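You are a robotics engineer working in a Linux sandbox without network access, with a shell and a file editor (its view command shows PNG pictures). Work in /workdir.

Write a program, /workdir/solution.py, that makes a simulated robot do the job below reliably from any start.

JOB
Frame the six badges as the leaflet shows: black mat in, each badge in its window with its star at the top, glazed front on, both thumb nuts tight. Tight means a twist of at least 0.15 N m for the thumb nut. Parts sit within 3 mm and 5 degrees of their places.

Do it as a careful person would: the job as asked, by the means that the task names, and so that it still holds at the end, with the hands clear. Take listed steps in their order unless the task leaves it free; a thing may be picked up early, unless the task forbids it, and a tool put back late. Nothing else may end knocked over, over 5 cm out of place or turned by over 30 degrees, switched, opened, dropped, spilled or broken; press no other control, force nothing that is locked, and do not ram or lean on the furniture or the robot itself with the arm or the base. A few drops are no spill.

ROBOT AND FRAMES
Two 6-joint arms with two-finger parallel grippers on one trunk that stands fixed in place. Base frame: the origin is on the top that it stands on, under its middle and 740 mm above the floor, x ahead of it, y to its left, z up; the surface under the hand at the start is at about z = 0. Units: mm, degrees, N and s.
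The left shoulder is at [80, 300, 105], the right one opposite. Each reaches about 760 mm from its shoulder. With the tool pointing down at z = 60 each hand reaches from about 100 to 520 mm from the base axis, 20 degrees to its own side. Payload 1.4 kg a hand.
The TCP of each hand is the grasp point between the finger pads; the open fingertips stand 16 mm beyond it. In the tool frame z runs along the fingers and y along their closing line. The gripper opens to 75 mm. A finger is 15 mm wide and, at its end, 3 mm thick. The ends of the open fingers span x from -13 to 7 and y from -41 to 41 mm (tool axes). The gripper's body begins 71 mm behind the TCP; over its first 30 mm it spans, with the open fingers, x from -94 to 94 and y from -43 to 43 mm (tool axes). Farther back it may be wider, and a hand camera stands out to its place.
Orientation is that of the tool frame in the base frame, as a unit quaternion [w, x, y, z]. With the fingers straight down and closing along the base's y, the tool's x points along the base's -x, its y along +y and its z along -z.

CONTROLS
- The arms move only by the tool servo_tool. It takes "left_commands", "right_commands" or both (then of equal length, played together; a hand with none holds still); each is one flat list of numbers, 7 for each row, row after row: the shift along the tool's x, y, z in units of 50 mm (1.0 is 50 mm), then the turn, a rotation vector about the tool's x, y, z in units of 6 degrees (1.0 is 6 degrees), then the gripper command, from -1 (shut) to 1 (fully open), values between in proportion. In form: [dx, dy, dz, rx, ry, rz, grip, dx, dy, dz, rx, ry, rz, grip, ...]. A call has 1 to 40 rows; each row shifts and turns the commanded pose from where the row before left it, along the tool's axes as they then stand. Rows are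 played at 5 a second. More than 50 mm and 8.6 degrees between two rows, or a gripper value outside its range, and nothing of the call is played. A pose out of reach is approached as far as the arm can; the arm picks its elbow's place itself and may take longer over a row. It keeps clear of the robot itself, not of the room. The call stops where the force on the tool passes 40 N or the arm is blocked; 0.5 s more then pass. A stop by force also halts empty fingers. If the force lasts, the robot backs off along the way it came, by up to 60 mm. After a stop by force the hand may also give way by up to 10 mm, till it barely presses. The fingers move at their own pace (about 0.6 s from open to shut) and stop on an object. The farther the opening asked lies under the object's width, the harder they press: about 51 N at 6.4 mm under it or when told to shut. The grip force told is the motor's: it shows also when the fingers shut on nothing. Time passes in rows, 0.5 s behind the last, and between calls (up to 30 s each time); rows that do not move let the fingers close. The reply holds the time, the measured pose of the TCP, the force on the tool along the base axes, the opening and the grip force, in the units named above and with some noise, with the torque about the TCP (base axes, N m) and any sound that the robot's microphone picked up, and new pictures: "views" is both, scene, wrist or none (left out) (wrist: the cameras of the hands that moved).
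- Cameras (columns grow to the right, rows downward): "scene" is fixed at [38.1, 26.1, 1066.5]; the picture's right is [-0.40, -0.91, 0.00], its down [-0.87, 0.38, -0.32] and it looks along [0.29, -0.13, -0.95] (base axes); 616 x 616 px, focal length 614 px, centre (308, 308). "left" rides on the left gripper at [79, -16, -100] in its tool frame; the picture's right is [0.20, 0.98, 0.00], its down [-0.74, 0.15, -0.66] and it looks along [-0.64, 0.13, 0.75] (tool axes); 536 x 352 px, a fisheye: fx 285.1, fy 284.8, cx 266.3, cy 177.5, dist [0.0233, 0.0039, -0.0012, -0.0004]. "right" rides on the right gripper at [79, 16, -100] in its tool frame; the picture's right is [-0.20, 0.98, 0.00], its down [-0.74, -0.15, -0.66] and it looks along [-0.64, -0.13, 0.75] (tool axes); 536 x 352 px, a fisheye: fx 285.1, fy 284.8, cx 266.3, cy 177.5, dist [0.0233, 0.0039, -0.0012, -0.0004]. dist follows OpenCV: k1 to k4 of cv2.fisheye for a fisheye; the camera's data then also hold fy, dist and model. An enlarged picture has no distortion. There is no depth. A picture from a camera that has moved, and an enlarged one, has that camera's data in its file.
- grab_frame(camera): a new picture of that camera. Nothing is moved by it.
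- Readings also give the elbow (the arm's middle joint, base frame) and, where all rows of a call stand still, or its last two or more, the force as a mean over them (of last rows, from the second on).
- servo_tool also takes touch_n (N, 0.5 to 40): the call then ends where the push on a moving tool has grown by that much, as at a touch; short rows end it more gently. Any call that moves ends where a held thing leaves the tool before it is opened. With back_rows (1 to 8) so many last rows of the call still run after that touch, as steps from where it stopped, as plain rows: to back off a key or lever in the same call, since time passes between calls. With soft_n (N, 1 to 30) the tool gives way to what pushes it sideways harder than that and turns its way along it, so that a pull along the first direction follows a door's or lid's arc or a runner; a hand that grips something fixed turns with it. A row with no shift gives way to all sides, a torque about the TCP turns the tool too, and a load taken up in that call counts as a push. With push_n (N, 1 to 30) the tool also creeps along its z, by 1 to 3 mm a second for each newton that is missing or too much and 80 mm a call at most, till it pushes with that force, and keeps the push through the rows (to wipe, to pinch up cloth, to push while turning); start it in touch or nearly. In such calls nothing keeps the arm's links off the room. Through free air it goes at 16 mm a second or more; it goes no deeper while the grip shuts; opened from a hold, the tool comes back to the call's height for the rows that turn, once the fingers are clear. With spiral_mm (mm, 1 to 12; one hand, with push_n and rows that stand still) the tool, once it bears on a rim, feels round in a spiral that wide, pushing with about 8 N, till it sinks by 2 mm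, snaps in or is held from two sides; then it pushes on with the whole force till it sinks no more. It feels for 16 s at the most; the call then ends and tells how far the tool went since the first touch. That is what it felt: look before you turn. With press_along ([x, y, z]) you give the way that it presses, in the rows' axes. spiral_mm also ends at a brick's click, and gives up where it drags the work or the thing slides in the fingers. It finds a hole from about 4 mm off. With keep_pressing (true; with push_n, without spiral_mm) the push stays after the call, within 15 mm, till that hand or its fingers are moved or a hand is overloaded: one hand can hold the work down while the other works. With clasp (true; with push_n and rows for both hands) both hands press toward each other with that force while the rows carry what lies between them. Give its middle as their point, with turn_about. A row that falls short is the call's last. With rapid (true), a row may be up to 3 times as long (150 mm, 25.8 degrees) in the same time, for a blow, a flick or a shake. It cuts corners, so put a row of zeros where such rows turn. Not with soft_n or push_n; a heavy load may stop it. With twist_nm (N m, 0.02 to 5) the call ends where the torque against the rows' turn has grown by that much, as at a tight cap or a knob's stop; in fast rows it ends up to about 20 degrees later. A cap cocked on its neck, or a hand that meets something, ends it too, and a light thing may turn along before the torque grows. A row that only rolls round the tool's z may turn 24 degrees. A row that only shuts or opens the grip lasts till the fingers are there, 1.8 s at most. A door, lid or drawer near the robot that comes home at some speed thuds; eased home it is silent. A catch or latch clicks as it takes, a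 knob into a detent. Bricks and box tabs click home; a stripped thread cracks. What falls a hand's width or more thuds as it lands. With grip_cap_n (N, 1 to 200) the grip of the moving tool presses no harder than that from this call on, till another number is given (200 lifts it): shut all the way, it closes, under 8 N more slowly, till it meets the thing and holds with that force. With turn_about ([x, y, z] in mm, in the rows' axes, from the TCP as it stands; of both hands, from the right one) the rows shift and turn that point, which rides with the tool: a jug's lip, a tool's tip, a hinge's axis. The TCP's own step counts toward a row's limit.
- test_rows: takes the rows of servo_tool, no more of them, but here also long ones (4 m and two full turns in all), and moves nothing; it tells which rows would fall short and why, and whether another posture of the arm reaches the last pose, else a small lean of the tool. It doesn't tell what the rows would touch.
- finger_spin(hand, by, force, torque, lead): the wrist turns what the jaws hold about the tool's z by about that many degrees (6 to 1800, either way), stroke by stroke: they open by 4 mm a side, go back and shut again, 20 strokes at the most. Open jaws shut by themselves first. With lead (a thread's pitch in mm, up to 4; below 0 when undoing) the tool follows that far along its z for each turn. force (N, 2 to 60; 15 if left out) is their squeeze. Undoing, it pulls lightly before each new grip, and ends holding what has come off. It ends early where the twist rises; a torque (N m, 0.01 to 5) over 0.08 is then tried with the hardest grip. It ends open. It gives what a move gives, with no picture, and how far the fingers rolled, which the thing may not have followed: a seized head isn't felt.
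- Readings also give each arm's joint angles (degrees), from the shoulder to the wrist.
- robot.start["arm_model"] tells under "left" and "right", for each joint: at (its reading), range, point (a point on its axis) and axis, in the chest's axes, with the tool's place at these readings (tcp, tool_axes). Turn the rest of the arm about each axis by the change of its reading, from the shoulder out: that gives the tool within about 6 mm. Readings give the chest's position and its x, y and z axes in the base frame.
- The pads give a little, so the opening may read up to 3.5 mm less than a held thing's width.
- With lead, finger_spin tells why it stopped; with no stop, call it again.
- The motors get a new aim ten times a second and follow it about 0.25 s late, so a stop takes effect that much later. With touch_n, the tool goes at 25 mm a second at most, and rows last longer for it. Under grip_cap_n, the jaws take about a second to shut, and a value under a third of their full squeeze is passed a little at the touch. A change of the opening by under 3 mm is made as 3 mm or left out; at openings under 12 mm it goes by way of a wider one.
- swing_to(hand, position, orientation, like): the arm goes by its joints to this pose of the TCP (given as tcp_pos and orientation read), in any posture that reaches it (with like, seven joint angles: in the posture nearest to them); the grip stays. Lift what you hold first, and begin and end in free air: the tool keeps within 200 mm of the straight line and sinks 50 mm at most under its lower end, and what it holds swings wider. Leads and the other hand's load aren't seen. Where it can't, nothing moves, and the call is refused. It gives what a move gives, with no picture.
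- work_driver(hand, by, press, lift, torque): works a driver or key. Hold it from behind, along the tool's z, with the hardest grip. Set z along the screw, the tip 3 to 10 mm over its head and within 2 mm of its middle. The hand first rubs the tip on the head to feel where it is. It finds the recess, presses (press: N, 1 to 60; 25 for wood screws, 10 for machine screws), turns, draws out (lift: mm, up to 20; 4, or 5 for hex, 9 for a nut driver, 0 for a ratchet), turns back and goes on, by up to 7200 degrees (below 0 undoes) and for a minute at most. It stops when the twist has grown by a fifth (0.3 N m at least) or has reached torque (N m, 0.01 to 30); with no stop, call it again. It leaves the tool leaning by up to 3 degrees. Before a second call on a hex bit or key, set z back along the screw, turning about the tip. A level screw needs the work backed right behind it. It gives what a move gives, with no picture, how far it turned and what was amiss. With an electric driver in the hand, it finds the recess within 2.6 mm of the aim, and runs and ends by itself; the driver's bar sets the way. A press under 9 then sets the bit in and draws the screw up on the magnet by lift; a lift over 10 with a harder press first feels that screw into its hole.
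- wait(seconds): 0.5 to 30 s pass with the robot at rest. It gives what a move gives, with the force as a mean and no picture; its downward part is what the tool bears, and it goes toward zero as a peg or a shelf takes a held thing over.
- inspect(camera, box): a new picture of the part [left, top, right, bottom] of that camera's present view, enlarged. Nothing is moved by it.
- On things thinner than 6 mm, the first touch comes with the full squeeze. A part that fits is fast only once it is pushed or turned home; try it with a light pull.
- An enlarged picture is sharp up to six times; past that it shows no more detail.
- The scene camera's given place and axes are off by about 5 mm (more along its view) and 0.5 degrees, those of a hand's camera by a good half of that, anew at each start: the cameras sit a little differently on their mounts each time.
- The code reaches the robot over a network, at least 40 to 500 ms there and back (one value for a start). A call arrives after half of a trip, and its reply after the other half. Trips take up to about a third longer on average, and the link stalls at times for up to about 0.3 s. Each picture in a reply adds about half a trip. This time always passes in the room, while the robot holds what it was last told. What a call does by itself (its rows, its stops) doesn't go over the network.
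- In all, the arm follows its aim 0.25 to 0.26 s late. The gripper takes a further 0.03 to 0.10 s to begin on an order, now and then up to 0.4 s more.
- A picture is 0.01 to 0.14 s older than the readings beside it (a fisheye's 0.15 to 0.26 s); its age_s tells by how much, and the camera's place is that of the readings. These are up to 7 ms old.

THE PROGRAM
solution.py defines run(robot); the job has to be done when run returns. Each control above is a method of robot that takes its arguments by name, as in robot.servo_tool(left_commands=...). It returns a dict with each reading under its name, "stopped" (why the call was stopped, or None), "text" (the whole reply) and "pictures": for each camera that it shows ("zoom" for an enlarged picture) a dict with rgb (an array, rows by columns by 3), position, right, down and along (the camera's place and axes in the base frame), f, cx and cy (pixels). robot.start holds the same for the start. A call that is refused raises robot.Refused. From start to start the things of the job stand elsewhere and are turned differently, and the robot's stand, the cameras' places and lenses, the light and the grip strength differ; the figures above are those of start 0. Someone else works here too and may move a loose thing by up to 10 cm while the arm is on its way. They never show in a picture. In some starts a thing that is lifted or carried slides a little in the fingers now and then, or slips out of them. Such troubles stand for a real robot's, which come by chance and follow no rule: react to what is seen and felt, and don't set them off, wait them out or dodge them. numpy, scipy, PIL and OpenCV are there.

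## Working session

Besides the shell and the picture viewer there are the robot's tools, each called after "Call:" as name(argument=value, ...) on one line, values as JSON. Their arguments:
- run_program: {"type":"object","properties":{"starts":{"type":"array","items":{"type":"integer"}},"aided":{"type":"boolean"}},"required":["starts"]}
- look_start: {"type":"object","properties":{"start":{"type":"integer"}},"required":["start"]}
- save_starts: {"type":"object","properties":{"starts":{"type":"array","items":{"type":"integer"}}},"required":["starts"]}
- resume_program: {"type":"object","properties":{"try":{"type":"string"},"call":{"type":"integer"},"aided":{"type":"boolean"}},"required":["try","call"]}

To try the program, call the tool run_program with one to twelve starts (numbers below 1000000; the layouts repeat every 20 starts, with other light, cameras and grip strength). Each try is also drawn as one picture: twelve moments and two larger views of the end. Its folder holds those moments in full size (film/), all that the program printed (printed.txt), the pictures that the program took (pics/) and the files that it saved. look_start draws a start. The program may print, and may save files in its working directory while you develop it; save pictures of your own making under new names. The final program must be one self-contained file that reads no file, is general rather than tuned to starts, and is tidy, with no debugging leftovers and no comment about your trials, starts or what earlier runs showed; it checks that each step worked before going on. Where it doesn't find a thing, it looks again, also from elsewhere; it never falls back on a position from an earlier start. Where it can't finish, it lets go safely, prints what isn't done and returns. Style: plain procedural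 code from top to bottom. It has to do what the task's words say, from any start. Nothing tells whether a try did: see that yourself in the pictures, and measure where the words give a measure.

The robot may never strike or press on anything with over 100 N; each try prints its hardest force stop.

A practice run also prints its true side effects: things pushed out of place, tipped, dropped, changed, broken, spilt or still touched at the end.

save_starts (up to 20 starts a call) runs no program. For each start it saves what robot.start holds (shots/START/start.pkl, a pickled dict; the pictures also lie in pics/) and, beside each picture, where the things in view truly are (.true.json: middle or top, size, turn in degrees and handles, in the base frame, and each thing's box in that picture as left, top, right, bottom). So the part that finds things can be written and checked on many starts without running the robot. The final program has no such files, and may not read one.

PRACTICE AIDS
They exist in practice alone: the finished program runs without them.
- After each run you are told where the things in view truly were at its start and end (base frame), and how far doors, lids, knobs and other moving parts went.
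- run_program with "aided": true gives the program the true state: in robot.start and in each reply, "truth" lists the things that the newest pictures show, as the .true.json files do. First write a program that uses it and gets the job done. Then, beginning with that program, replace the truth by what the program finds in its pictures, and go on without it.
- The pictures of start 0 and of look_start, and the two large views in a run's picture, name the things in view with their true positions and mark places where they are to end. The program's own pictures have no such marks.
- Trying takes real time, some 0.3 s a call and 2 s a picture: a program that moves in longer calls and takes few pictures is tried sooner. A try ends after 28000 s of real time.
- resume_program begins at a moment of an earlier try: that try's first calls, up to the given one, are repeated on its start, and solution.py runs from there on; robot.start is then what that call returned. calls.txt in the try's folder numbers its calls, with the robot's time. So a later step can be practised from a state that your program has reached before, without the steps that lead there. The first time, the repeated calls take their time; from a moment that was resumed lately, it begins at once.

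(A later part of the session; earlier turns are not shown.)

Call:
run_program(starts=[60,61,62,63,64,65,66,67,68,69,70,71], aided=true)

```text
start 60: the program ran to its end; ended at 416 s after 167 calls; force stops 0; side effects: none; picture: runs/027_start60/film.png
truly, at the start (base frame, mm): window mat middle [459.0, -252.0, 21.0], turned -90.0 degrees; glazed front middle [439.0, 268.0, 27.0], turned -90.0 degrees; red souvenir badge middle [275.0, -252.0, 20.0], turned -55.0 degrees; yellow souvenir badge middle [345.0, -322.0, 20.0], turned -140.0 degrees; green souvenir badge middle [275.0, -182.0, 20.0], turned -70.0 degrees; blue souvenir badge middle [345.0, -182.0, 20.0], turned -115.0 degrees; purple souvenir badge middle [275.0, -322.0, 20.0], turned -30.0 degrees; orange souvenir badge middle [345.0, -252.0, 20.0], turned -130.0 degrees; thumb nut middle [292.0, 225.0, 16.0], turned -90.0 degrees; thumb nut middle [292.0, 305.0, 16.0], turned -90.0 degrees; badge frame work board middle [387.0, 10.0, 10.0], turned -90.0 degrees; shadow box middle [342.0, 10.0, 30.0], turned -90.0 degrees; badge frame leaflet middle [647.0, 21.0, 133.0], turned -89.0 degrees
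truly, at the end (base frame, mm): window mat middle [459.0, -252.0, 21.0], turned -90.0 degrees; glazed front middle [439.0, 268.0, 27.0], turned -90.0 degrees; red souvenir badge middle [275.0, -252.0, 20.0], turned -55.0 degrees; yellow souvenir badge middle [345.0, -322.0, 20.0], turned -140.0 degrees; green souvenir badge middle [187.0, 92.0, 4.0], turned -63.0 degrees; blue souvenir badge middle [345.0, -182.0, 20.0], turned -115.0 degrees; purple souvenir badge middle [275.0, -322.0, 20.0], turned -30.0 degrees; orange souvenir badge middle [345.0, -252.0, 20.0], turned -130.0 degrees; thumb nut middle [292.0, 225.0, 16.0], turned -90.0 degrees; thumb nut middle [292.0, 305.0, 16.0], turned -90.0 degrees; shadow box middle [342.0, 10.0, 30.0], turned -90.0 degrees; badge frame work board middle [387.0, 10.0, 10.0], turned -90.0 degrees
Trouble: the left hand cannot reach [303.  61. 191.].

start 61: the program ran to its end; ended at 706 s after 277 calls; force stops 0; side effects: none; picture: runs/027_start61/film.png
truly, at the start (base frame, mm): window mat middle [409.0, -252.0, 21.0], turned -90.0 degrees; glazed front middle [389.0, 268.0, 27.0], turned -90.0 degrees; red souvenir badge middle [225.0, -252.0, 20.0], turned -55.0 degrees; yellow souvenir badge middle [295.0, -322.0, 20.0], turned -140.0 degrees; green souvenir badge middle [225.0, -182.0, 20.0], turned -70.0 degrees; blue souvenir badge middle [295.0, -182.0, 20.0], turned -115.0 degrees; purple souvenir badge middle [225.0, -322.0, 20.0], turned -30.0 degrees; orange souvenir badge middle [295.0, -252.0, 20.0], turned -130.0 degrees; thumb nut middle [242.0, 225.0, 16.0], turned -90.0 degrees; thumb nut middle [242.0, 305.0, 16.0], turned -90.0 degrees; badge frame work board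 middle [337.0, 10.0, 10.0], turned -90.0 degrees; shadow box middle [292.0, 10.0, 30.0], turned -90.0 degrees; badge frame leaflet middle [597.0, 37.0, 133.0], turned -91.0 degrees
truly, at the end (base frame, mm): window mat middle [409.0, -252.0, 21.0], turned -90.0 degrees; glazed front middle [389.0, 268.0, 27.0], turned -90.0 degrees; red souvenir badge middle [225.0, -252.0, 20.0], turned -55.0 degrees; yellow souvenir badge middle [295.0, -322.0, 20.0], turned -140.0 degrees; green souvenir badge middle [225.0, -182.0, 20.0], turned -70.0 degrees; blue souvenir badge middle [283.0, -142.0, 13.0], turned 153.0 degrees; purple souvenir badge middle [225.0, -322.0, 20.0], turned -30.0 degrees; orange souvenir badge middle [295.0, -252.0, 20.0], turned -130.0 degrees; thumb nut middle [242.0, 225.0, 16.0], turned -90.0 degrees; thumb nut middle [242.0, 305.0, 16.0], turned -90.0 degrees; shadow box middle [292.0, 10.0, 30.0], turned -90.0 degrees; badge frame work board middle [337.0, 10.0, 10.0], turned -90.0 degrees
Trouble: the left hand cannot reach [300.  63. 192.].
Trouble: the left hand cannot reach [298.  62. 194.].
Trouble: the left hand cannot reach [299.  64. 189.].
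Trouble: the left hand cannot reach [298.  63. 189.].
Trouble: the left hand cannot reach [296.  62. 189.].
Trouble: the left hand cannot reach [298.  63. 189.].
Trouble: the left hand cannot reach [300.  63. 188.].
Trouble: the left hand cannot reach [299.  62. 189.].

start 62: the program ran to its end; ended at 280 s after 112 calls; force stops 0; side effects: none; picture: runs/027_start62/film.png
truly, at the start (base frame, mm): window mat middle [459.0, -202.0, 21.0], turned -90.0 degrees; glazed front middle [439.0, 318.0, 27.0], turned -90.0 degrees; red souvenir badge middle [275.0, -202.0, 20.0], turned -55.0 degrees; yellow souvenir badge middle [345.0, -272.0, 20.0], turned -140.0 degrees; green souvenir badge middle [275.0, -132.0, 20.0], turned -70.0 degrees; blue souvenir badge middle [345.0, -132.0, 20.0], turned -115.0 degrees; purple souvenir badge middle [275.0, -272.0, 20.0], turned -30.0 degrees; orange souvenir badge middle [345.0, -202.0, 20.0], turned -130.0 degrees; thumb nut middle [292.0, 275.0, 16.0], turned -90.0 degrees; thumb nut middle [292.0, 355.0, 16.0], turned -90.0 degrees; badge frame work board middle [387.0, 60.0, 10.0], turned -90.0 degrees; shadow box middle [342.0, 60.0, 30.0], turned -90.0 degrees; badge frame leaflet middle [649.0, 7.0, 133.0], turned -90.0 degrees
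truly, at the end (base frame, mm): window mat middle [459.0, -202.0, 21.0], turned -90.0 degrees; glazed front middle [439.0, 318.0, 27.0], turned -90.0 degrees; red souvenir badge middle [191.0, 1.0, 4.0], turned -7.0 degrees; yellow souvenir badge middle [345.0, -272.0, 20.0], turned -140.0 degrees; green souvenir badge middle [275.0, -132.0, 20.0], turned -70.0 degrees; blue souvenir badge middle [345.0, -132.0, 20.0], turned -115.0 degrees; purple souvenir badge middle [275.0, -272.0, 20.0], turned -30.0 degrees; orange souvenir badge middle [345.0, -202.0, 20.0], turned -130.0 degrees; thumb nut middle [292.0, 275.0, 16.0], turned -90.0 degrees; thumb nut middle [292.0, 355.0, 16.0], turned -90.0 degrees; shadow box middle [342.0, 60.0, 30.0], turned -90.0 degrees; badge frame work board middle [387.0, 60.0, 10.0], turned -90.0 degrees

start 63: the program ran to its end; ended at 227 s after 96 calls; force stops 0; side effects: none; picture: runs/027_start63/film.png
truly, at the start (base frame, mm): window mat middle [459.0, -102.0, 21.0], turned -90.0 degrees; glazed front middle [439.0, 418.0, 27.0], turned -90.0 degrees; red souvenir badge middle [275.0, -102.0, 20.0], turned -55.0 degrees; yellow souvenir badge middle [345.0, -172.0, 20.0], turned -140.0 degrees; green souvenir badge middle [275.0, -32.0, 20.0], turned -70.0 degrees; blue souvenir badge middle [345.0, -32.0, 20.0], turned -115.0 degrees; purple souvenir badge middle [275.0, -172.0, 20.0], turned -30.0 degrees; orange souvenir badge middle [345.0, -102.0, 20.0], turned -130.0 degrees; thumb nut middle [292.0, 375.0, 16.0], turned -90.0 degrees; thumb nut middle [292.0, 455.0, 16.0], turned -90.0 degrees; badge frame work board middle [387.0, 160.0, 10.0], turned -90.0 degrees; shadow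 box middle [342.0, 160.0, 30.0], turned -90.0 degrees; badge frame leaflet middle [644.0, 150.0, 133.0], turned -91.0 degrees
truly, at the end (base frame, mm): window mat middle [459.0, -102.0, 21.0], turned -90.0 degrees; glazed front middle [439.0, 418.0, 27.0], turned -90.0 degrees; red souvenir badge middle [275.0, -102.0, 20.0], turned -55.0 degrees; yellow souvenir badge middle [345.0, -172.0, 20.0], turned -140.0 degrees; green souvenir badge middle [275.0, -32.0, 20.0], turned -70.0 degrees; blue souvenir badge middle [345.0, -32.0, 20.0], turned -115.0 degrees; purple souvenir badge middle [275.0, -172.0, 20.0], turned -30.0 degrees; orange souvenir badge middle [362.0, 19.0, 17.0], turned -41.0 degrees; thumb nut middle [292.0, 375.0, 16.0], turned -90.0 degrees; thumb nut middle [292.0, 455.0, 16.0], turned -90.0 degrees; shadow box middle [342.0, 160.0, 30.0], turned -90.0 degrees; badge frame work board middle [387.0, 160.0, 10.0], turned -90.0 degrees; badge frame leaflet middle [644.0, 150.0, 133.0], turned -91.0 degrees

start 64: the program ran to its end; ended at 355 s after 147 calls; force stops 0; side effects: none; picture: runs/027_start64/film.png
truly, at the start (base frame, mm): window mat middle [459.0, -202.0, 21.0], turned -90.0 degrees; glazed front middle [439.0, 318.0, 27.0], turned -90.0 degrees; red souvenir badge middle [275.0, -202.0, 20.0], turned -55.0 degrees; yellow souvenir badge middle [345.0, -272.0, 20.0], turned -140.0 degrees; green souvenir badge middle [275.0, -132.0, 20.0], turned -70.0 degrees; blue souvenir badge middle [345.0, -132.0, 20.0], turned -115.0 degrees; purple souvenir badge middle [275.0, -272.0, 20.0], turned -30.0 degrees; orange souvenir badge middle [345.0, -202.0, 20.0], turned -130.0 degrees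; thumb nut middle [292.0, 275.0, 16.0], turned -90.0 degrees; thumb nut middle [292.0, 355.0, 16.0], turned -90.0 degrees; badge frame work board middle [387.0, 60.0, 10.0], turned -90.0 degrees; shadow box middle [342.0, 60.0, 30.0], turned -90.0 degrees; badge frame leaflet middle [642.0, 28.0, 133.0], turned -90.0 degrees
truly, at the end (base frame, mm): window mat middle [459.0, -202.0, 21.0], turned -90.0 degrees; glazed front middle [439.0, 318.0, 27.0], turned -90.0 degrees; red souvenir badge middle [275.0, -202.0, 20.0], turned -55.0 degrees; yellow souvenir badge middle [345.0, -272.0, 20.0], turned -140.0 degrees; green souvenir badge middle [275.0, -132.0, 20.0], turned -70.0 degrees; blue souvenir badge middle [345.0, -132.0, 20.0], turned -115.0 degrees; purple souvenir badge middle [275.0, -272.0, 20.0], turned -30.0 degrees; orange souvenir badge middle [345.0, -202.0, 20.0], turned -130.0 degrees; thumb nut middle [292.0, 275.0, 16.0], turned -90.0 degrees; thumb nut middle [201.0, -86.0, 7.0], turned -147.0 degrees; shadow box middle [342.0, 60.0, 30.0], turned -90.0 degrees; badge frame work board middle [387.0, 60.0, 10.0], turned -90.0 degrees

start 65: the program ran to its end; ended at 201 s after 96 calls; force stops 0; side effects: none; picture: runs/027_start65/film.png
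truly, at the start (base frame, mm): window mat middle [459.0, -102.0, 21.0], turned -90.0 degrees; glazed front middle [439.0, 418.0, 27.0], turned -90.0 degrees; red souvenir badge middle [275.0, -102.0, 20.0], turned -55.0 degrees; yellow souvenir badge middle [345.0, -172.0, 20.0], turned -140.0 degrees; green souvenir badge middle [275.0, -32.0, 20.0], turned -70.0 degrees; blue souvenir badge middle [345.0, -32.0, 20.0], turned -115.0 degrees; purple souvenir badge middle [275.0, -172.0, 20.0], turned -30.0 degrees; orange souvenir badge middle [345.0, -102.0, 20.0], turned -130.0 degrees; thumb nut middle [292.0, 375.0, 16.0], turned -90.0 degrees; thumb nut middle [292.0, 455.0, 16.0], turned -90.0 degrees; badge frame work board middle [387.0, 160.0, 10.0], turned -90.0 degrees; shadow box middle [342.0, 160.0, 30.0], turned -90.0 degrees; badge frame leaflet middle [642.0, 160.0, 133.0], turned -90.0 degrees
truly, at the end (base frame, mm): window mat middle [459.0, -102.0, 21.0], turned -90.0 degrees; glazed front middle [439.0, 418.0, 27.0], turned -90.0 degrees; red souvenir badge middle [275.0, -102.0, 20.0], turned -55.0 degrees; yellow souvenir badge middle [345.0, -172.0, 20.0], turned -140.0 degrees; green souvenir badge middle [275.0, -32.0, 20.0], turned -70.0 degrees; blue souvenir badge middle [345.0, -32.0, 20.0], turned -115.0 degrees; purple souvenir badge middle [275.0, -172.0, 20.0], turned -30.0 degrees; orange souvenir badge middle [345.0, -102.0, 20.0], turned -130.0 degrees; thumb nut middle [292.0, 375.0, 16.0], turned -90.0 degrees; thumb nut middle [292.0, 455.0, 16.0], turned -89.0 degrees; shadow box middle [342.0, 160.0, 30.0], turned -90.0 degrees; badge frame work board middle [387.0, 160.0, 10.0], turned -90.0 degrees; badge frame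 leaflet middle [642.0, 160.0, 133.0], turned -90.0 degrees

start 66: the program ran to its end; ended at 237 s after 103 calls; force stops 0; side effects: none; picture: runs/027_start66/film.png
truly, at the start (base frame, mm): window mat middle [459.0, -252.0, 21.0], turned -90.0 degrees; glazed front middle [439.0, 268.0, 27.0], turned -90.0 degrees; red souvenir badge middle [275.0, -252.0, 20.0], turned -55.0 degrees; yellow souvenir badge middle [345.0, -322.0, 20.0], turned -140.0 degrees; green souvenir badge middle [275.0, -182.0, 20.0], turned -70.0 degrees; blue souvenir badge middle [345.0, -182.0, 20.0], turned -115.0 degrees; purple souvenir badge middle [275.0, -322.0, 20.0], turned -30.0 degrees; orange souvenir badge middle [345.0, -252.0, 20.0], turned -130.0 degrees; thumb nut middle [292.0, 225.0, 16.0], turned -90.0 degrees; thumb nut middle [292.0, 305.0, 16.0], turned -90.0 degrees; badge frame work board middle [387.0, 10.0, 10.0], turned -90.0 degrees; shadow box middle [342.0, 10.0, 30.0], turned -90.0 degrees; badge frame leaflet middle [642.0, 10.0, 133.0], turned -90.0 degrees
truly, at the end (base frame, mm): window mat middle [459.0, -252.0, 21.0], turned -90.0 degrees; glazed front middle [442.0, 270.0, 27.0], turned -89.0 degrees; red souvenir badge middle [275.0, -252.0, 20.0], turned -55.0 degrees; yellow souvenir badge middle [345.0, -322.0, 20.0], turned -140.0 degrees; green souvenir badge middle [275.0, -182.0, 20.0], turned -70.0 degrees; blue souvenir badge middle [345.0, -182.0, 20.0], turned -115.0 degrees; purple souvenir badge middle [275.0, -322.0, 20.0], turned -30.0 degrees; orange souvenir badge middle [345.0, -252.0, 20.0], turned -130.0 degrees; thumb nut middle [292.0, 225.0, 16.0], turned -90.0 degrees; thumb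 nut middle [338.0, 160.0, 16.0], turned -179.0 degrees; shadow box middle [342.0, 10.0, 30.0], turned -90.0 degrees; badge frame work board middle [387.0, 10.0, 10.0], turned -90.0 degrees

start 67: the program ran to its end; ended at 214 s after 96 calls; force stops 0; side effects: none; picture: runs/027_start67/film.png
truly, at the start (base frame, mm): window mat middle [409.0, -202.0, 21.0], turned -90.0 degrees; glazed front middle [389.0, 318.0, 27.0], turned -90.0 degrees; red souvenir badge middle [225.0, -202.0, 20.0], turned -55.0 degrees; yellow souvenir badge middle [295.0, -272.0, 20.0], turned -140.0 degrees; green souvenir badge middle [225.0, -132.0, 20.0], turned -70.0 degrees; blue souvenir badge middle [295.0, -132.0, 20.0], turned -115.0 degrees; purple souvenir badge middle [225.0, -272.0, 20.0], turned -30.0 degrees; orange souvenir badge middle [295.0, -202.0, 20.0], turned -130.0 degrees; thumb nut middle [242.0, 275.0, 16.0], turned -90.0 degrees; thumb nut middle [242.0, 355.0, 16.0], turned -90.0 degrees; badge frame work board middle [337.0, 60.0, 10.0], turned -90.0 degrees; shadow box middle [292.0, 60.0, 30.0], turned -90.0 degrees; badge frame leaflet middle [592.0, 60.0, 133.0], turned -90.0 degrees
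truly, at the end (base frame, mm): window mat middle [409.0, -202.0, 21.0], turned -90.0 degrees; glazed front middle [389.0, 318.0, 27.0], turned -90.0 degrees; red souvenir badge middle [225.0, -202.0, 20.0], turned -55.0 degrees; yellow souvenir badge middle [295.0, -272.0, 20.0], turned -140.0 degrees; green souvenir badge middle [225.0, -132.0, 20.0], turned -70.0 degrees; blue souvenir badge middle [295.0, -132.0, 20.0], turned -115.0 degrees; purple souvenir badge middle [225.0, -272.0, 20.0], turned -30.0 degrees; orange souvenir badge middle [295.0, -202.0, 20.0], turned -130.0 degrees; thumb nut middle [242.0, 275.0, 16.0], turned -90.0 degrees; thumb nut middle [243.0, 354.0, 16.0], turned -87.0 degrees; shadow box middle [292.0, 60.0, 30.0], turned -90.0 degrees; badge frame work board middle [337.0, 60.0, 10.0], turned -90.0 degrees

start 68: the program ran to its end; ended at 325 s after 135 calls; force stops 0; side effects: none; picture: runs/027_start68/film.png
truly, at the start (base frame, mm): window mat middle [459.0, -202.0, 21.0], turned -90.0 degrees; glazed front middle [439.0, 318.0, 27.0], turned -90.0 degrees; red souvenir badge middle [275.0, -202.0, 20.0], turned -55.0 degrees; yellow souvenir badge middle [345.0, -272.0, 20.0], turned -140.0 degrees; green souvenir badge middle [275.0, -132.0, 20.0], turned -70.0 degrees; blue souvenir badge middle [345.0, -132.0, 20.0], turned -115.0 degrees; purple souvenir badge middle [275.0, -272.0, 20.0], turned -30.0 degrees; orange souvenir badge middle [345.0, -202.0, 20.0], turned -130.0 degrees; thumb nut middle [292.0, 275.0, 16.0], turned -90.0 degrees; thumb nut middle [292.0, 355.0, 16.0], turned -90.0 degrees; badge frame work board middle [387.0, 60.0, 10.0], turned -90.0 degrees;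 shadow box middle [342.0, 60.0, 30.0], turned -90.0 degrees; badge frame leaflet middle [642.0, 60.0, 133.0], turned -90.0 degrees
truly, at the end (base frame, mm): window mat middle [459.0, -202.0, 21.0], turned -90.0 degrees; glazed front middle [439.0, 318.0, 27.0], turned -90.0 degrees; red souvenir badge middle [275.0, -202.0, 20.0], turned -55.0 degrees; yellow souvenir badge middle [345.0, -272.0, 20.0], turned -140.0 degrees; green souvenir badge middle [275.0, -132.0, 20.0], turned -70.0 degrees; blue souvenir badge middle [345.0, -132.0, 20.0], turned -115.0 degrees; purple souvenir badge middle [275.0, -272.0, 20.0], turned -30.0 degrees; orange souvenir badge middle [345.0, -202.0, 20.0], turned -130.0 degrees; thumb nut middle [292.0, 275.0, 16.0], turned -90.0 degrees; thumb nut middle [193.0, -98.0, 7.0], turned -76.0 degrees; shadow box middle [342.0, 60.0, 30.0], turned -90.0 degrees; badge frame work board middle [387.0, 60.0, 10.0], turned -90.0 degrees

start 69: the program ran to its end; ended at 214 s after 92 calls; force stops 0; side effects: none; picture: runs/027_start69/film.png
truly, at the start (base frame, mm): window mat middle [459.0, -102.0, 21.0], turned -90.0 degrees; glazed front middle [439.0, 418.0, 27.0], turned -90.0 degrees; red souvenir badge middle [275.0, -102.0, 20.0], turned -55.0 degrees; yellow souvenir badge middle [345.0, -172.0, 20.0], turned -140.0 degrees; green souvenir badge middle [275.0, -32.0, 20.0], turned -70.0 degrees; blue souvenir badge middle [345.0, -32.0, 20.0], turned -115.0 degrees; purple souvenir badge middle [275.0, -172.0, 20.0], turned -30.0 degrees; orange souvenir badge middle [345.0, -102.0, 20.0], turned -130.0 degrees; thumb nut middle [292.0, 375.0, 16.0], turned -90.0 degrees; thumb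 nut middle [292.0, 455.0, 16.0], turned -90.0 degrees; badge frame work board middle [387.0, 160.0, 10.0], turned -90.0 degrees; shadow box middle [342.0, 160.0, 30.0], turned -90.0 degrees; badge frame leaflet middle [642.0, 160.0, 133.0], turned -90.0 degrees
truly, at the end (base frame, mm): window mat middle [342.0, 160.0, 17.0], turned -90.0 degrees; glazed front middle [439.0, 418.0, 27.0], turned -90.0 degrees; red souvenir badge middle [275.0, -102.0, 20.0], turned -55.0 degrees; yellow souvenir badge middle [345.0, -172.0, 20.0], turned -140.0 degrees; green souvenir badge middle [275.0, -32.0, 20.0], turned -70.0 degrees; blue souvenir badge middle [345.0, -32.0, 20.0], turned -115.0 degrees; purple souvenir badge middle [275.0, -172.0, 20.0], turned -30.0 degrees; orange souvenir badge middle [345.0, -102.0, 20.0], turned -130.0 degrees; thumb nut middle [292.0, 375.0, 16.0], turned -90.0 degrees; thumb nut middle [292.0, 455.0, 16.0], turned -90.0 degrees; shadow box middle [343.0, 160.0, 30.0], turned -90.0 degrees; badge frame work board middle [387.0, 160.0, 10.0], turned -90.0 degrees; badge frame leaflet middle [642.0, 160.0, 133.0], turned -90.0 degrees

start 70: the program ran to its end; ended at 222 s after 100 calls; force stops 0; side effects: none; picture: runs/027_start70/film.png
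truly, at the start (base frame, mm): window mat middle [459.0, -252.0, 21.0], turned -90.0 degrees; glazed front middle [439.0, 268.0, 27.0], turned -90.0 degrees; red souvenir badge middle [275.0, -252.0, 20.0], turned -55.0 degrees; yellow souvenir badge middle [345.0, -322.0, 20.0], turned -140.0 degrees; green souvenir badge middle [275.0, -182.0, 20.0], turned -70.0 degrees; blue souvenir badge middle [345.0, -182.0, 20.0], turned -115.0 degrees; purple souvenir badge middle [275.0, -322.0, 20.0], turned -30.0 degrees; orange souvenir badge middle [345.0, -252.0, 20.0], turned -130.0 degrees; thumb nut middle [292.0, 225.0, 16.0], turned -90.0 degrees; thumb nut middle [292.0, 305.0, 16.0], turned -90.0 degrees; badge frame work board middle [387.0, 10.0, 10.0], turned -90.0 degrees; shadow box middle [342.0, 10.0, 30.0], turned -90.0 degrees; badge frame leaflet middle [642.0, 10.0, 133.0], turned -90.0 degrees
truly, at the end (base frame, mm): window mat middle [459.0, -252.0, 21.0], turned -90.0 degrees; glazed front middle [439.0, 268.0, 27.0], turned -90.0 degrees; red souvenir badge middle [275.0, -252.0, 20.0], turned -55.0 degrees; yellow souvenir badge middle [345.0, -322.0, 20.0], turned -140.0 degrees; green souvenir badge middle [275.0, -182.0, 20.0], turned -70.0 degrees; blue souvenir badge middle [345.0, -182.0, 20.0], turned -115.0 degrees; purple souvenir badge middle [275.0, -322.0, 20.0], turned -30.0 degrees; orange souvenir badge middle [345.0, -252.0, 20.0], turned -130.0 degrees; thumb nut middle [292.0, 225.0, 16.0], turned -90.0 degrees; thumb nut middle [292.0, 305.0, 16.0], turned -90.0 degrees; shadow box middle [352.0, 54.0, 44.0], turned -77.0 degrees; badge frame work board middle [387.0, 10.0, 10.0], turned -90.0 degrees

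start 71: the program ran to its end; ended at 544 s after 247 calls; force stops 0; side effects: none; picture: runs/027_start71/film.png
truly, at the start (base frame, mm): window mat middle [409.0, -202.0, 21.0], turned -90.0 degrees; glazed front middle [389.0, 318.0, 27.0], turned -90.0 degrees; red souvenir badge middle [225.0, -202.0, 20.0], turned -55.0 degrees; yellow souvenir badge middle [295.0, -272.0, 20.0], turned -140.0 degrees; green souvenir badge middle [225.0, -132.0, 20.0], turned -70.0 degrees; blue souvenir badge middle [295.0, -132.0, 20.0], turned -115.0 degrees; purple souvenir badge middle [225.0, -272.0, 20.0], turned -30.0 degrees; orange souvenir badge middle [295.0, -202.0, 20.0], turned -130.0 degrees; thumb nut middle [242.0, 275.0, 16.0], turned -90.0 degrees; thumb nut middle [242.0, 355.0, 16.0], turned -90.0 degrees; badge frame work board middle [337.0, 60.0, 10.0], turned -90.0 degrees; shadow box middle [292.0, 60.0, 30.0], turned -90.0 degrees; badge frame leaflet middle [592.0, 60.0, 133.0], turned -90.0 degrees
truly, at the end (base frame, mm): window mat middle [409.0, -202.0, 21.0], turned -90.0 degrees; glazed front middle [389.0, 318.0, 27.0], turned -90.0 degrees; red souvenir badge middle [225.0, -202.0, 20.0], turned -55.0 degrees; yellow souvenir badge middle [295.0, -272.0, 20.0], turned -140.0 degrees; green souvenir badge middle [274.0, 51.0, 19.0], turned -123.0 degrees; blue souvenir badge middle [295.0, -132.0, 20.0], turned -115.0 degrees; purple souvenir badge middle [225.0, -272.0, 20.0], turned -30.0 degrees; orange souvenir badge middle [295.0, -202.0, 20.0], turned -130.0 degrees; thumb nut middle [242.0, 275.0, 16.0], turned -90.0 degrees; thumb nut middle [242.0, 355.0, 16.0], turned -90.0 degrees; shadow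 box middle [293.0, 61.0, 30.0], turned -90.0 degrees; badge frame work board middle [337.0, 60.0, 10.0], turned -90.0 degrees
Trouble: the right hand cannot reach [300. -62. 192.].
Trouble: the right hand cannot reach [299. -61. 191.].
Trouble: the right hand cannot reach [299. -61. 187.].
Trouble: the right hand cannot reach [298. -63. 190.].
Trouble: the right hand cannot reach [300. -62. 191.].
Trouble: the right hand cannot reach [299. -61. 186.].
Trouble: the right hand cannot reach [299. -62. 186.].
Trouble: the right hand cannot reach [300. -63. 190.].
```

```bash
cd /workdir; for s in 60 64; do echo "=== $s"; sed -n '/checkpoint ready/,$p' runs/027_start$s/log.txt | grep -vE ' gap | sink ' | cut -c1-190 | head -75; done
```

```text
=== 60
[ 46  119s] == checkpoint ready real 221
[ 46  119s] > search green
[ 48  126s]   spot 17 green True [ 283.38 -185.82   26.57   -0.01   -0.16   19.03]
[ 48  126s] > look_again green
[ 50  131s]   spot 18 green True [ 270.72 -169.42   20.52   -0.34    0.32   20.11]
[ 50  131s]   look_again green -> True
[ 50  131s]   choose_grasp green [190.26   0.     8.     0.     0.     0.  ] True -> right [  -0.     -0.     10.3   173.87   46.59 -165.  ]
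[ 50  131s] > pick_up right green [  -0.     -0.     10.3   173.87   46.59 -165.  ]
[ 53  136s]   spot 19 green True [ 272.09 -168.52   20.86   -0.55    0.11   20.2 ]
[ 54  140s]   settle right [ 272.11 -168.43   42.08  146.77  103.52 -144.8 ] 1.0 2 -> [-0.68  0.68 -0.78 -0.02  0.04 -0.01]
[ 55  140s]   fit [20] badge [ 271.61 -167.95   21.19   -0.52    0.11   20.17] d [-0.48  0.57  0.33  0.03  0.01 -0.03] q 1.00
[ 56  143s] > grip right green [  -0.     -0.     10.3   173.87   46.59 -165.  ]
[ 57  145s]   grip right green [  -0.     -0.     10.3   173.87   46.59 -165.  ] -> None
[ 58  146s] > hand_over right
[ 63  163s]   fit [21] green [-4.24  6.93 -6.13 -2.27  2.38 -0.1 ] d [ 3.76  1.43 -6.13 -2.28  2.38 -0.05] q 0.69
[ 63  163s]   fit [21] green [-2.94  6.74 -9.11  0.41  0.16  0.07] d [ 5.06  1.24 -9.11  0.41  0.16  0.07] q 0.72
[ 63  163s]   fit [21] green [-20.1    4.06  14.09 -12.49 -14.9    1.49] d [  1.4    3.06  -8.91 -12.68 -14.74  -0.18] q 0.35
[ 63  163s]   fit [21] green [-4.25  6.92 -6.06 -2.25  2.51 -0.27] d [ 17.25   5.92 -29.06  -2.25   2.51  -0.22] q 0.67
[ 63  163s]   fit [21] green [-4.29  6.91 -5.95 -2.19  2.63 -0.11] d [  9.71   2.91 -16.95  -2.2    2.63  -0.06] q 0.69
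[ 63  163s]   fit [21] green [-4.42  6.86 -5.47 -1.8   3.27 -0.3 ] d [  9.58   2.86 -16.47  -1.81   3.27  -0.25] q 0.72
[ 63  163s]   spot 21 green False 
[ 63  163s]   blind: saw False [ 271.61 -167.95   21.19   -0.52    0.11   20.17] 0.5363681924272395
[ 65  171s]   settle left [299.08  33.35 197.31  89.95   2.11   0.62] 1.0 3 -> [ 0.87  0.06 -2.12  0.23  0.24 -0.03]
[ 66  171s]   fit [22] green [-4.89  6.45 -5.94 -1.02  3.22 -0.13] d [ 4.61  0.95 -5.94 -1.03  3.22 -0.1 ] q 0.72
[ 66  171s]   fit [22] green [-4.89  6.44 -5.93 -1.03  3.21 -0.43] d [ 4.61  0.94 -5.93 -1.04  3.21 -0.4 ] q 0.72
[ 66  171s]   fit [22] green [ -5.46   6.27 -15.92 178.74  -0.71  -0.24] d [-0.01 -0.    0.01 -0.16 -0.09 -0.1 ] q 0.74
[ 66  171s]   spot 22 green True [ -5.46   6.27 -15.92 178.74  -0.71  -0.24]
[ 66  171s]   blind: saw True [ -5.46   6.27 -15.92 178.74  -0.71  -0.24] 176.64848899858353
[ 68  177s]   settle left [303.13  17.43 204.15  90.96   7.08   3.75] 1.0 3 -> [ 0.61 -0.3   0.77  0.19 -0.41 -0.16]
[ 69  180s] > grip left green [ -0.   0.  10. 180.  -0. 180.]
[ 70  181s]   grip left green [ -0.   0.  10. 180.  -0. 180.] -> None
[ 72  185s]   hand_over right -> left
[ 72  185s] == checkpoint passed real 348
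[ 72  185s] > set_down left [190.26   0.     8.     0.     0.   -63.68]
[ 76  203s]   settle left [190.51  -0.61  29.38 -78.27 161.84 115.81] 2.0 3 22 -> [ 1.53 -0.29  0.6  -0.35  0.1  -0.32]
[ 76  203s] > lower left [190.26   0.     8.     0.     0.   -63.68]
[ 81  211s] SCENARIO 0 test flip
[ 81  211s] == checkpoint mishap1 real 399
[ 85  219s] == checkpoint dropped real 410
[ 85  219s] > find_box_again False
[ 88  225s]   fit [23] box [341.14  22.79  26.93  -0.1   -0.03  -0.51] d [ 2.89  0.32 -0.07 -0.1  -0.03  1.49] q 0.98
[ 88  225s]   spot 23 box True [341.14  22.79  26.93  -0.1   -0.03  -0.51]
[ 88  225s] > fetch green [371.6  -38.49  22.05  -0.1   -0.03  -0.51]
[ 88  225s] > set_upright green
[ 88  225s]   choose_straddle green -> right [ -0.08  -0.08 -18.16  -0.34   0.33  46.06]
[ 88  225s] > pick_up right green [ -0.08  -0.08 -18.16  -0.34   0.33  46.06]
[ 92  236s]   fit [24] green [188.76  10.39   6.09  -5.49   2.61  -0.12] d [ 2.63  3.6  -1.03 -5.49  2.6   0.  ] q 0.87
[ 92  236s]   fit [24] green [188.21   9.25  -3.49 174.16  -0.19  -0.13] d [-0.1  -0.18  0.35 -0.3   0.07  0.01] q 0.86
[ 92  236s]   spot 24 green True [188.21   9.25  -3.49 174.16  -0.19  -0.13]
[ 94  243s]   settle right [ 188.19    9.22   27.95   59.86  169.76 -109.42] 1.0 2 -> [ 0.62 -0.1  -0.37  0.08  0.12  0.16]
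[ 95  243s]   fit [25] green [ 188.17    9.64   -3.06   77.82 -156.63  -63.5 ] d [-0.03  0.39  0.43  0.08  0.04 -0.31] q 0.79
[ 95  243s]   fit [25] green [ 188.18    9.67   -3.13   76.02 -157.54  -64.16] d [-0.03  0.42  0.37  0.05  0.01 -0.97] q 0.81
[ 96  246s] > grip right green [  1.28   1.6  -18.04   4.99  -3.98  46.03]
[ 97  248s]   grip right green [  1.28   1.6  -18.04   4.99  -3.98  46.03] -> None
[ 98  249s] > hand_over right
[100  257s] XX hand_over the left hand cannot reach [303.  61. 191.]
[100  257s] == checkpoint mishap2 real 466
[101  259s] > set_down right [ 188.17    9.64   -3.06   77.82 -156.63  -63.5 ]
[103  267s]   settle right [ 187.8     8.73   27.49   60.3   169.46 -109.59] 2.0 3 22 -> [-1.86  0.54 -0.14 -0.04  0.26  0.41]
[103  267s] > lower right [ 188.17    9.64   -3.06   77.82 -156.63  -63.5 ]
[107  274s] > find_box_again False
[111  284s]   fit [26] box [341.31  22.49  26.78  -0.1   -0.    -0.49] d [ 1.17  0.69 -0.14 -0.1  -0.    1.51] q 0.99
[111  284s]   spot 26 box True [341.31  22.49  26.78  -0.1   -0.    -0.49]
[111  284s] > fetch green [371.79 -38.78  21.89  -0.1   -0.    -0.49]
[111  284s] > set_upright green
[111  284s]   choose_straddle green -> right [  0.91   1.   -16.99   4.59  -4.16  47.8 ]
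[111  284s] > pick_up right green [  0.91   1.   -16.99   4.59  -4.16  47.8 ]
[115  296s]   fit [27] green [193.33   8.99   6.25  -4.54   3.39  -0.13] d [ 3.63  3.49 -1.06 -4.54  3.38  0.  ] q 0.82
[115  296s]   fit [27] green [193.34   8.99   6.24  -4.53   3.37  -0.17] d [ 3.63  3.5  -1.07 -4.53  3.37 -0.04] q 0.85
[115  296s]   fit [27] green [192.63   8.07  -3.41 175.18  -0.22  -0.15] d [-0.12 -0.13  0.3  -0.19  0.21 -0.01] q 0.79
[115  296s]   spot 27 green True [192.63   8.07  -3.41 175.18  -0.22  -0.15]
[117  303s]   settle right [ 192.81    8.52   27.86   67.62  166.82 -112.06] 1.0 2 -> [ 0.01  0.89  0.82  0.37 -0.1   0.23]
[118  303s]   fit [28] green [ 191.97    8.52   -3.66   75.9  -157.35  -64.18] d [-0.65  0.45 -0.25 -0.32 -0.2   0.05] q 0.79
[118  303s]   fit [28] green [ 191.92    8.43   -3.51   75.06 -157.68  -64.46] d [-0.71  0.36 -0.11 -0.69 -0.33 -0.24] q 0.79
[119  306s] > grip right green [  0.48   1.21 -16.99   5.28  -2.72  47.64]
=== 64
[ 46  115s] == checkpoint ready real 207
[ 46  115s] > search nut
[ 48  123s]   fit [17] nut [291.74 354.19  14.25  -0.02   0.37   0.91] d [ 5.56 -2.79 -7.75 -0.01  0.37  0.91] q 0.96
[ 48  123s]   spot 17 nut True [291.74 354.19  14.25  -0.02   0.37   0.91]
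[ 48  123s] > look_again nut
[ 50  126s]   fit [18] nut [282.07 350.64  15.16  -0.36   1.09  -0.73] d [ 0.02  1.96  0.91 -0.37  1.09 -0.73] q 0.93
[ 50  126s]   spot 18 nut True [282.07 350.64  15.16  -0.36   1.09  -0.73]
[ 50  126s]   look_again nut -> True
[ 50  126s]   choose_grasp nut [198.98   0.    14.     0.     0.     0.  ] True -> left [  -0.     -0.      7.    173.87   46.59 -165.  ]
[ 50  126s] > pick_up left nut [  -0.     -0.      7.    173.87   46.59 -165.  ]
[ 53  130s]   fit [19] nut [277.33 351.51  23.25   0.61   0.4   -0.26] d [-0.94 -1.64  7.85  0.61  0.4  -0.26] q 0.85
[ 53  130s]   fit [19] nut [276.96 347.71  22.98  44.97   0.45   0.32] d [-0.34 -0.33  1.16  0.37 -0.2   0.58] q 0.42
[ 53  130s]   fit [19] nut [278.65 349.95  23.29  19.34  39.61   8.89] d [-1.67  0.18  1.47 -0.29 -0.54  0.18] q 0.44
[ 53  130s]   fit [19] nut [277.99 350.39  25.58   3.17  42.88  -3.38] d [-2.8  -1.11  3.75 -0.16 -1.4  -3.59] q 0.49
[ 53  130s]   fit [19] nut [277.99 352.02  24.54 -18.74  37.74  -6.83] d [-2.35 -1.22  2.69  0.74 -1.81  1.05] q 0.49
[ 53  130s]   fit [19] nut [276.72 353.07  25.14 -36.01  22.16  -4.33] d [-2.35 -1.45  3.27  1.18 -0.8   2.7 ] q 0.53
[ 53  130s]   fit [19] nut [275.7  353.79  24.43 -44.62   2.92  -3.29] d [-1.63 -1.21  2.54 -1.32  0.01 -3.02] q 0.41
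[ 53  130s]   fit [19] nut [274.53 353.71  22.55 -25.2  -33.82  25.76] d [-1.07 -0.82  0.65  1.35  0.14 19.3 ] q 0.41
[ 53  130s]   fit [19] nut [274.26 353.42  21.66 -18.4  -40.66   9.37] d [-0.06  0.15 -0.24 -0.44 -1.17  0.91] q 0.49
[ 53  130s]   fit [19] nut [274.18 350.66  21.52   9.83 -42.27  12.1 ] d [ 0.33 -0.88 -0.35 -0.06  0.2  12.91] q 0.48
[ 53  130s]   fit [19] nut [274.45 349.8   21.84  22.45 -37.13  -5.35] d [ 0.15  0.   -0.02  0.31  0.94  4.2 ] q 0.52
[ 53  130s]   fit [19] nut [274.74 349.4   21.68  27.29 -34.68 -25.02] d [ -0.82   0.87  -0.15  -0.84  -0.67 -17.34] q 0.41
[ 53  130s]   fit [19] nut [277.39 354.33  21.61 -64.47  68.3  -32.27] d [-2.42 -1.55  3.33 -2.88  1.52 -0.28] q 0.43
[ 53  130s]   fit [19] nut [275.09 354.64  22.41 -92.35   1.77  -1.02] d [-2.22 -1.91  4.1  -2.98 -0.2  -0.74] q 0.50
[ 53  130s]   fit [19] nut [271.14 352.63  23.73  -2.67 -90.67  56.4 ] d [-1.84 -1.45  5.41  0.46  1.58  0.56] q 0.44
[ 53  130s]   fit [19] nut [ 272.25  350.62   20.47 -104.84  -43.51 -140.18] d [-0.04 -0.96  2.18  0.53 -1.88  4.45] q 0.41
[ 53  130s]   fit [19] nut [ 277.2   351.62   13.38 -179.44   -1.29    0.41] d [-0.06  0.    0.13 -0.05  0.37  0.67] q 0.69
[ 53  130s]   spot 19 nut True [277.33 351.51  23.25   0.61   0.4   -0.26]
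[ 54  135s]   settle left [ 277.38  351.43   44.41 -173.79  -44.18 -165.74] 1.0 2 -> [-0.64  0.65 -0.57  0.11 -0.23  0.08]
[ 55  135s]   fit [20] nut [276.78 349.64  23.32   0.76   0.19  -0.79] d [-0.55 -1.87  0.07  0.15 -0.21 -0.06] q 0.93
[ 56  138s]   settle left [ 276.8   349.55   44.47 -173.73  -43.99 -165.79] 1.0 2 -> [-0.05  0.2  -0.14  0.27  0.26 -0.09]
[ 57  138s]   fit [21] nut [277.1  349.51  23.27   0.88   0.09  -0.62] d [ 0.32 -0.13 -0.05  0.12 -0.11  0.17] q 0.92
[ 58  141s] > grip left nut [  -0.     -0.      7.    173.87   46.59 -165.  ]
[ 59  144s]   grip left nut [  -0.     -0.      7.    173.87   46.59 -165.  ] -> None
[ 60  145s] > hand_over left
[ 64  159s]   fit [22] nut [-4.85  0.02  2.11 -0.45  2.04 -3.6 ] d [ 2.45  0.32 -2.49 -0.51  2.02 -3.59] q 0.70
[ 64  159s]   fit [22] nut [  4.4   -4.51 -13.68  38.92  16.73  -6.77] d [  7.76  -1.41 -14.36  -2.27  -0.35  -9.59] q 0.49
[ 64  159s]   fit [22] nut [ 2.24 -2.98 -5.84 16.21 42.54 12.21] d [ 4.26 -1.07 -6.46  0.34 -0.18  7.  ] q 0.41
[ 64  159s]   fit [22] nut [ 1.51 -1.4  -3.9   4.57 44.68 -7.17] d [ 2.95 -1.2  -4.48 -0.3  -1.08 -2.8 ] q 0.61
[ 64  159s]   fit [22] nut [  2.73  -0.39  -6.53 -12.06  43.54 -18.35] d [ 4.53 -1.95 -7.12  0.39 -0.81 -5.79] q 0.48
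[ 64  159s]   fit [22] nut [  1.45   1.04  -6.67 -42.66  17.68   4.95] d [ 4.43 -1.86 -7.28 -0.66  0.08 16.58] q 0.48
[ 64  159s]   fit [22] nut [  1.31   0.57 -14.18 -31.56 -28.76  17.56] d [  7.76  -2.55 -14.92   1.11  -0.16  13.94] q 0.40
[ 64  159s]   fit [22] nut [ -3.31  -0.72  -4.21 -13.94 -38.55 -18.22] d [  5.05  -0.95  -5.04  -0.16   1.06 -15.47] q 0.41
[ 64  159s]   fit [22] nut [ -2.31  -1.57  -7.     0.66 -40.39 -32.23] d [  5.7   -0.04  -7.83  -1.17   1.36 -21.6 ] q 0.50
[ 64  159s]   fit [22] nut [ 1.78 -4.6  -8.4  58.77 72.85 35.75] d [ 4.59 -0.11 -5.47  1.59  1.24  7.77] q 0.44
[ 64  159s]   fit [22] nut [ 2.73 -3.97 -7.88  1.32 95.46 59.93] d [ 3.6  -1.19 -4.86  0.2  -0.07  0.79] q 0.47
[ 64  159s]   fit [22] nut [   3.1    -1.65   -7.71  126.75   -1.86 -176.62] d [ 3.14 -1.32 -4.64  0.12  1.73 -2.06] q 0.49
[ 64  159s]   fit [22] nut [  0.17   0.79   0.67  24.36  97.17 -78.39] d [ 0.73 -1.42  3.73 -1.1   3.11 -5.44] q 0.55
[ 64  159s]   fit [22] nut [  0.62   1.37  -3.91 -44.59  80.95 -45.82] d [  2.89  -2.78  -0.89   0.12   0.03 -11.38] q 0.45
[ 64  159s]   fit [22] nut [ -3.08   2.95  -1.55 -87.12  11.56  -6.48] d [ 1.64 -2.03  1.39  2.69 -0.17 -2.98] q 0.46
[ 64  159s]   fit [22] nut [ -3.06   2.05  -9.71 -62.02 -63.57  30.98] d [ 4.2  -2.42 -6.87  1.43  0.26  5.59] q 0.49
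[ 64  159s]   fit [22] nut [ -9.95   1.21  -0.85   4.51 -88.95  60.97] d [-0.75 -1.55  1.91  0.73  1.96 10.24] q 0.59
[ 64  159s]   fit [22] nut [ -8.97   0.1   -3.15   6.36 -89.    14.7 ] d [ 1.05 -0.2  -0.44  0.06 -0.86 -2.49] q 0.65
[ 64  159s]   fit [22] nut [-12.34  -1.98   3.54  -4.08 -90.73 -61.12] d [-2.83  0.26  6.25  0.09  0.15 -1.11] q 0.55
[ 64  159s]   fit [22] nut [ -0.63  -4.57 -14.06  51.99 -68.31 -37.33] d [  7.17  -0.39 -11.31  -2.42   2.2   -6.33] q 0.56
[ 64  159s]   fit [22] nut [  2.07  -2.04 -21.06 175.42 -32.58 -10.54] d [  7.28  -1.98 -13.18  -0.93   0.39  -6.9 ] q 0.59
[ 64  159s]   spot 22 nut True [-4.85  0.02  2.11 -0.45  2.04 -3.6 ]
[ 64  159s]   blind: saw True [-4.85  0.02  2.11 -0.45  2.04 -3.6 ] 2.0865467720507667
[ 65  164s]   settle right [298.15 -29.5  196.89 -89.89   1.72 179.79] 1.0 3 -> [-0.59 -0.05  0.04 -0.13  0.29 -0.05]
[ 66  164s]   fit [23] nut [ 3.7  -1.41 -7.07 -0.66 -0.33 -1.02] d [ 10.3   -1.11 -11.67  -0.66  -0.33  -1.02] q 0.46
[ 66  164s]   fit [23] nut [ 5.41 -3.82 -9.87 38.86 13.32 -8.77] d [  0.02   0.65  -1.44  -2.29  -0.25 -14.11] q 0.45
[ 66  164s]   fit [23] nut [ 5.65 -2.81 -8.11 15.64 40.35 11.93] d [-1.04  0.41  0.32 -0.34  0.02  4.97] q 0.41
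[ 66  164s]   fit [23] nut [ 6.2  -1.48 -7.05  1.32 42.57 -3.06] d [-0.98  0.    1.41 -0.11 -1.07 -1.35] q 0.45
[ 66  164s]   fit [23] nut [  4.45   0.72  -4.89 -20.65  38.77  -6.71] d [-2.3   0.47  3.58  0.48  0.11  3.16] q 0.47
[ 66  164s]   fit [23] nut [  2.67   1.74  -4.13 -41.57  17.37   2.31] d [-2.83  0.19  4.37 -0.67  0.03 11.24] q 0.50
[ 66  164s]   fit [23] nut [  0.75  -0.48  -8.6   -7.21 -42.77  24.46] d [ 0.02 -0.84 -0.09  0.98  0.99 17.11] q 0.43
[ 66  164s]   fit [23] nut [ -1.61  -0.51  -3.93  -2.76 -44.11  -2.37] d [-1.84  0.85  4.56 -0.05  0.15 -2.03] q 0.43
[ 66  164s]   fit [23] nut [  1.43  -1.99 -10.03   6.23 -42.5  -25.29] d [  0.76   1.12  -1.56   0.02   1.14 -16.21] q 0.50
[ 66  164s]   fit [23] nut [ 4.55 -3.9  -8.34 48.12 76.59 42.54] d [-1.6   1.94  3.67  0.06  0.49 13.8 ] q 0.43
[ 66  164s]   fit [23] nut [ 5.25 -3.49 -8.02  4.78 94.36 57.07] d [-2.76  0.55  4.   -0.08  1.62 -3.19] q 0.53
[ 66  164s]   fit [23] nut [   5.93   -1.48   -8.62  119.42   11.41 -165.38] d [-2.8   0.07  3.42  0.28  1.64 -3.13] q 0.48
[ 66  164s]   fit [23] nut [  3.05   1.15  -2.24  19.41  93.77 -73.67] d [-5.05  0.19  9.83 -0.72  1.79 -9.35] q 0.51
[ 66  164s]   fit [23] nut [  0.8    2.65  -6.13 -86.49   6.08  -4.17] d [-3.02 -0.89  6.    3.95 -0.13 -3.13] q 0.46
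[ 66  164s]   fit [23] nut [  1.29   1.98 -12.64 -66.31 -62.63  28.53] d [-0.02 -0.93 -0.51  0.29  0.25 -0.66] q 0.47
[ 66  164s]   fit [23] nut [ -5.56   1.56  -6.09  10.47 -91.74  66.  ] d [-5.    0.45  6.03  0.61  1.36  8.51] q 0.54
```

```bash
cd /workdir && cat > dev/lg.sh <<'E'
#!/bin/bash
# lg.sh RUN_START FROM_PATTERN [N]: brief log
sed -n "/$2/,\$p" /workdir/runs/$1/log.txt | grep -vE ' gap | sink |  fit |  settle |grip .*None|> lower|misplacement|> look_again' | cut -c1-150 | head -${3:-40}
E
chmod +x dev/lg.sh; dev/lg.sh 027_start60 'mishap2' 60 | tail -32; echo; dev/lg.sh 027_start64 'hand_over' 50
```

```text
[101  259s] > set_down right [ 188.17    9.64   -3.06   77.82 -156.63  -63.5 ]
[107  274s] > find_box_again False
[111  284s]   spot 26 box True [341.31  22.49  26.78  -0.1   -0.    -0.49]
[111  284s] > fetch green [371.79 -38.78  21.89  -0.1   -0.    -0.49]
[111  284s] > set_upright green
[111  284s]   choose_straddle green -> right [  0.91   1.   -16.99   4.59  -4.16  47.8 ]
[111  284s] > pick_up right green [  0.91   1.   -16.99   4.59  -4.16  47.8 ]
[115  296s]   spot 27 green True [192.63   8.07  -3.41 175.18  -0.22  -0.15]
[119  306s] > grip right green [  0.48   1.21 -16.99   5.28  -2.72  47.64]
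[121  309s] > hand_over right
[125  324s]   spot 29 green True [ -4.27   0.71 -10.55  -5.19   0.63 116.73]
[128  331s]   spot 30 green True [  0.75  -0.67  -0.54  -0.28  -0.03 116.65]
[131  340s] > grip left green [ -0.   0.  10. 180.  -0. 180.]
[134  345s]   hand_over right -> left
[134  345s] > set_down left [189.31  99.85   8.13   0.    -0.34  26.84]
[141  366s] > search green
[144  370s]   spot 31 green True [188.44 104.26   8.26   0.2    0.11  27.21]
[144  370s]   look_again green -> True
[144  370s]   set_upright green -> None
[144  370s]   choose_grasp green [371.79 -38.78  21.89  -0.1   -0.    -0.49] False -> right [  -0.     -0.     10.3   127.28  127.28 -135.  ]
[144  370s] > pick_up right green [  -0.     -0.     10.3   127.28  127.28 -135.  ]
[148  382s]   spot 32 green True [188.5  108.46   9.47   0.41   0.21  27.21]
[152  392s] > grip right green [  -0.     -0.     10.3   127.28  127.28 -135.  ]
[154  396s]   fetch green [371.79 -38.78  21.89  -0.1   -0.    -0.49] -> right
[154  396s] FETCHED right
[155  396s] TRUTH green souvenir badge [189.0, 94.0, 22.0] yaw -63.0 tilt 0
[156  396s] in hand [  -0.47   -0.04    8.15 -127.04 -127.12 -134.98]
[156  396s] > set_down right [188.4  108.56   8.8    0.27   0.04  27.28]
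[163  407s] TRUTH green souvenir badge [187.0, 92.0, 4.0] yaw -63.0 tilt 0
[163  407s] RESULT True
[164  407s] TRUTH green souvenir badge [187.0, 92.0, 4.0] yaw -63.0 tilt 0
[164  407s] == checkpoint mishap3 real 702

[ 60  145s] > hand_over left
[ 64  159s]   spot 22 nut True [-4.85  0.02  2.11 -0.45  2.04 -3.6 ]
[ 64  159s]   blind: saw True [-4.85  0.02  2.11 -0.45  2.04 -3.6 ] 2.0865467720507667
[ 66  164s]   spot 23 nut False 
[ 66  164s]   blind: saw False [298.26   0.5  196.94  90.09   1.06  -0.21] 90.09328802522772
[ 68  175s] > grip right nut [ -0.   0.   8. 180.  -0. 180.]
[ 71  180s]   hand_over left -> right
[ 71  180s] == checkpoint passed real 345
[ 71  180s] > set_down right [198.98   0.     9.4    0.     0.    68.18]
[ 80  204s] SCENARIO 4 test flip
[ 80  204s] == checkpoint mishap1 real 391
[ 84  212s] TRUTH thumb nut [292.0, 275.0, 16.0] yaw -90.0 tilt 0
[ 84  212s] TRUTH thumb nut [203.0, 8.0, 7.0] yaw -98.0 tilt 180
[ 84  212s] == checkpoint dropped real 403
[ 84  212s] > find_box_again False
[ 87  217s]   spot 24 box True [339.55  57.84  26.59   0.18   0.13   1.96]
[ 87  217s] > fetch nut [336.04 162.69  55.92   0.18   0.13   1.96]
[ 87  217s] > set_upright nut
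[ 87  217s]   choose_straddle nut -> left [  0.1   -0.02 -18.2   -0.1   -0.41 -43.36]
[ 87  217s] > pick_up left nut [  0.1   -0.02 -18.2   -0.1   -0.41 -43.36]
[ 90  224s]   spot 25 nut True [201.03   1.04   1.42 178.02 -23.53  -7.53]
[ 94  234s] > grip left nut [ -0.39  -0.99 -18.17  -3.14   1.12 -43.31]
[ 96  238s] > hand_over left
[100  250s]   spot 27 nut True [-7.13 -0.92  3.33  0.26  0.19  2.08]
[102  255s]   spot 28 nut True [ 0.97 -0.99 -0.06 -0.6   1.33  1.92]
[106  267s] > grip right nut [ -0.   0.   8. 180.  -0. 180.]
[109  273s]   hand_over left -> right
[109  273s] > set_down right [ 197.55 -100.01   14.08    0.      0.38   91.97]
[118  296s] > search nut
[121  301s]   spot 29 nut True [201.38 -98.03   8.98  -0.68   0.65  -0.01]
[121  301s]   look_again nut -> True
[121  301s]   set_upright nut -> None
[121  301s]   choose_grasp nut [336.04 162.69  55.92   0.18   0.13   1.96] True -> left [  -0.      0.      7.     46.59 -173.87  105.  ]
[121  301s] > pick_up left nut [  -0.      0.      7.     46.59 -173.87  105.  ]
[125  314s]   spot 30 nut True [202.07 -94.32  16.82   0.11   0.35   0.14]
[131  329s] > grip left nut [  -0.      0.      7.     46.59 -173.87  105.  ]
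[133  332s]   fetch nut [336.04 162.69  55.92   0.18   0.13   1.96] -> left
[133  332s] FETCHED left
[134  332s] TRUTH thumb nut [292.0, 275.0, 16.0] yaw -90.0 tilt 0
[134  332s] TRUTH thumb nut [200.0, -86.0, 19.0] yaw -147.0 tilt 0
[135  332s] in hand [   0.18   -0.13    8.83   45.25 -172.82  104.67]
[135  332s] > set_down left [203.32 -92.04  15.74   1.74   0.67   0.48]
[143  347s] TRUTH thumb nut [292.0, 275.0, 16.0] yaw -90.0 tilt 0
[143  347s] TRUTH thumb nut [201.0, -86.0, 7.0] yaw -147.0 tilt 0
[143  347s] RESULT True
[144  347s] TRUTH thumb nut [292.0, 275.0, 16.0] yaw -90.0 tilt 0
[144  347s] TRUTH thumb nut [201.0, -86.0, 7.0] yaw -147.0 tilt 0
[144  347s] == checkpoint mishap2 real 631
```

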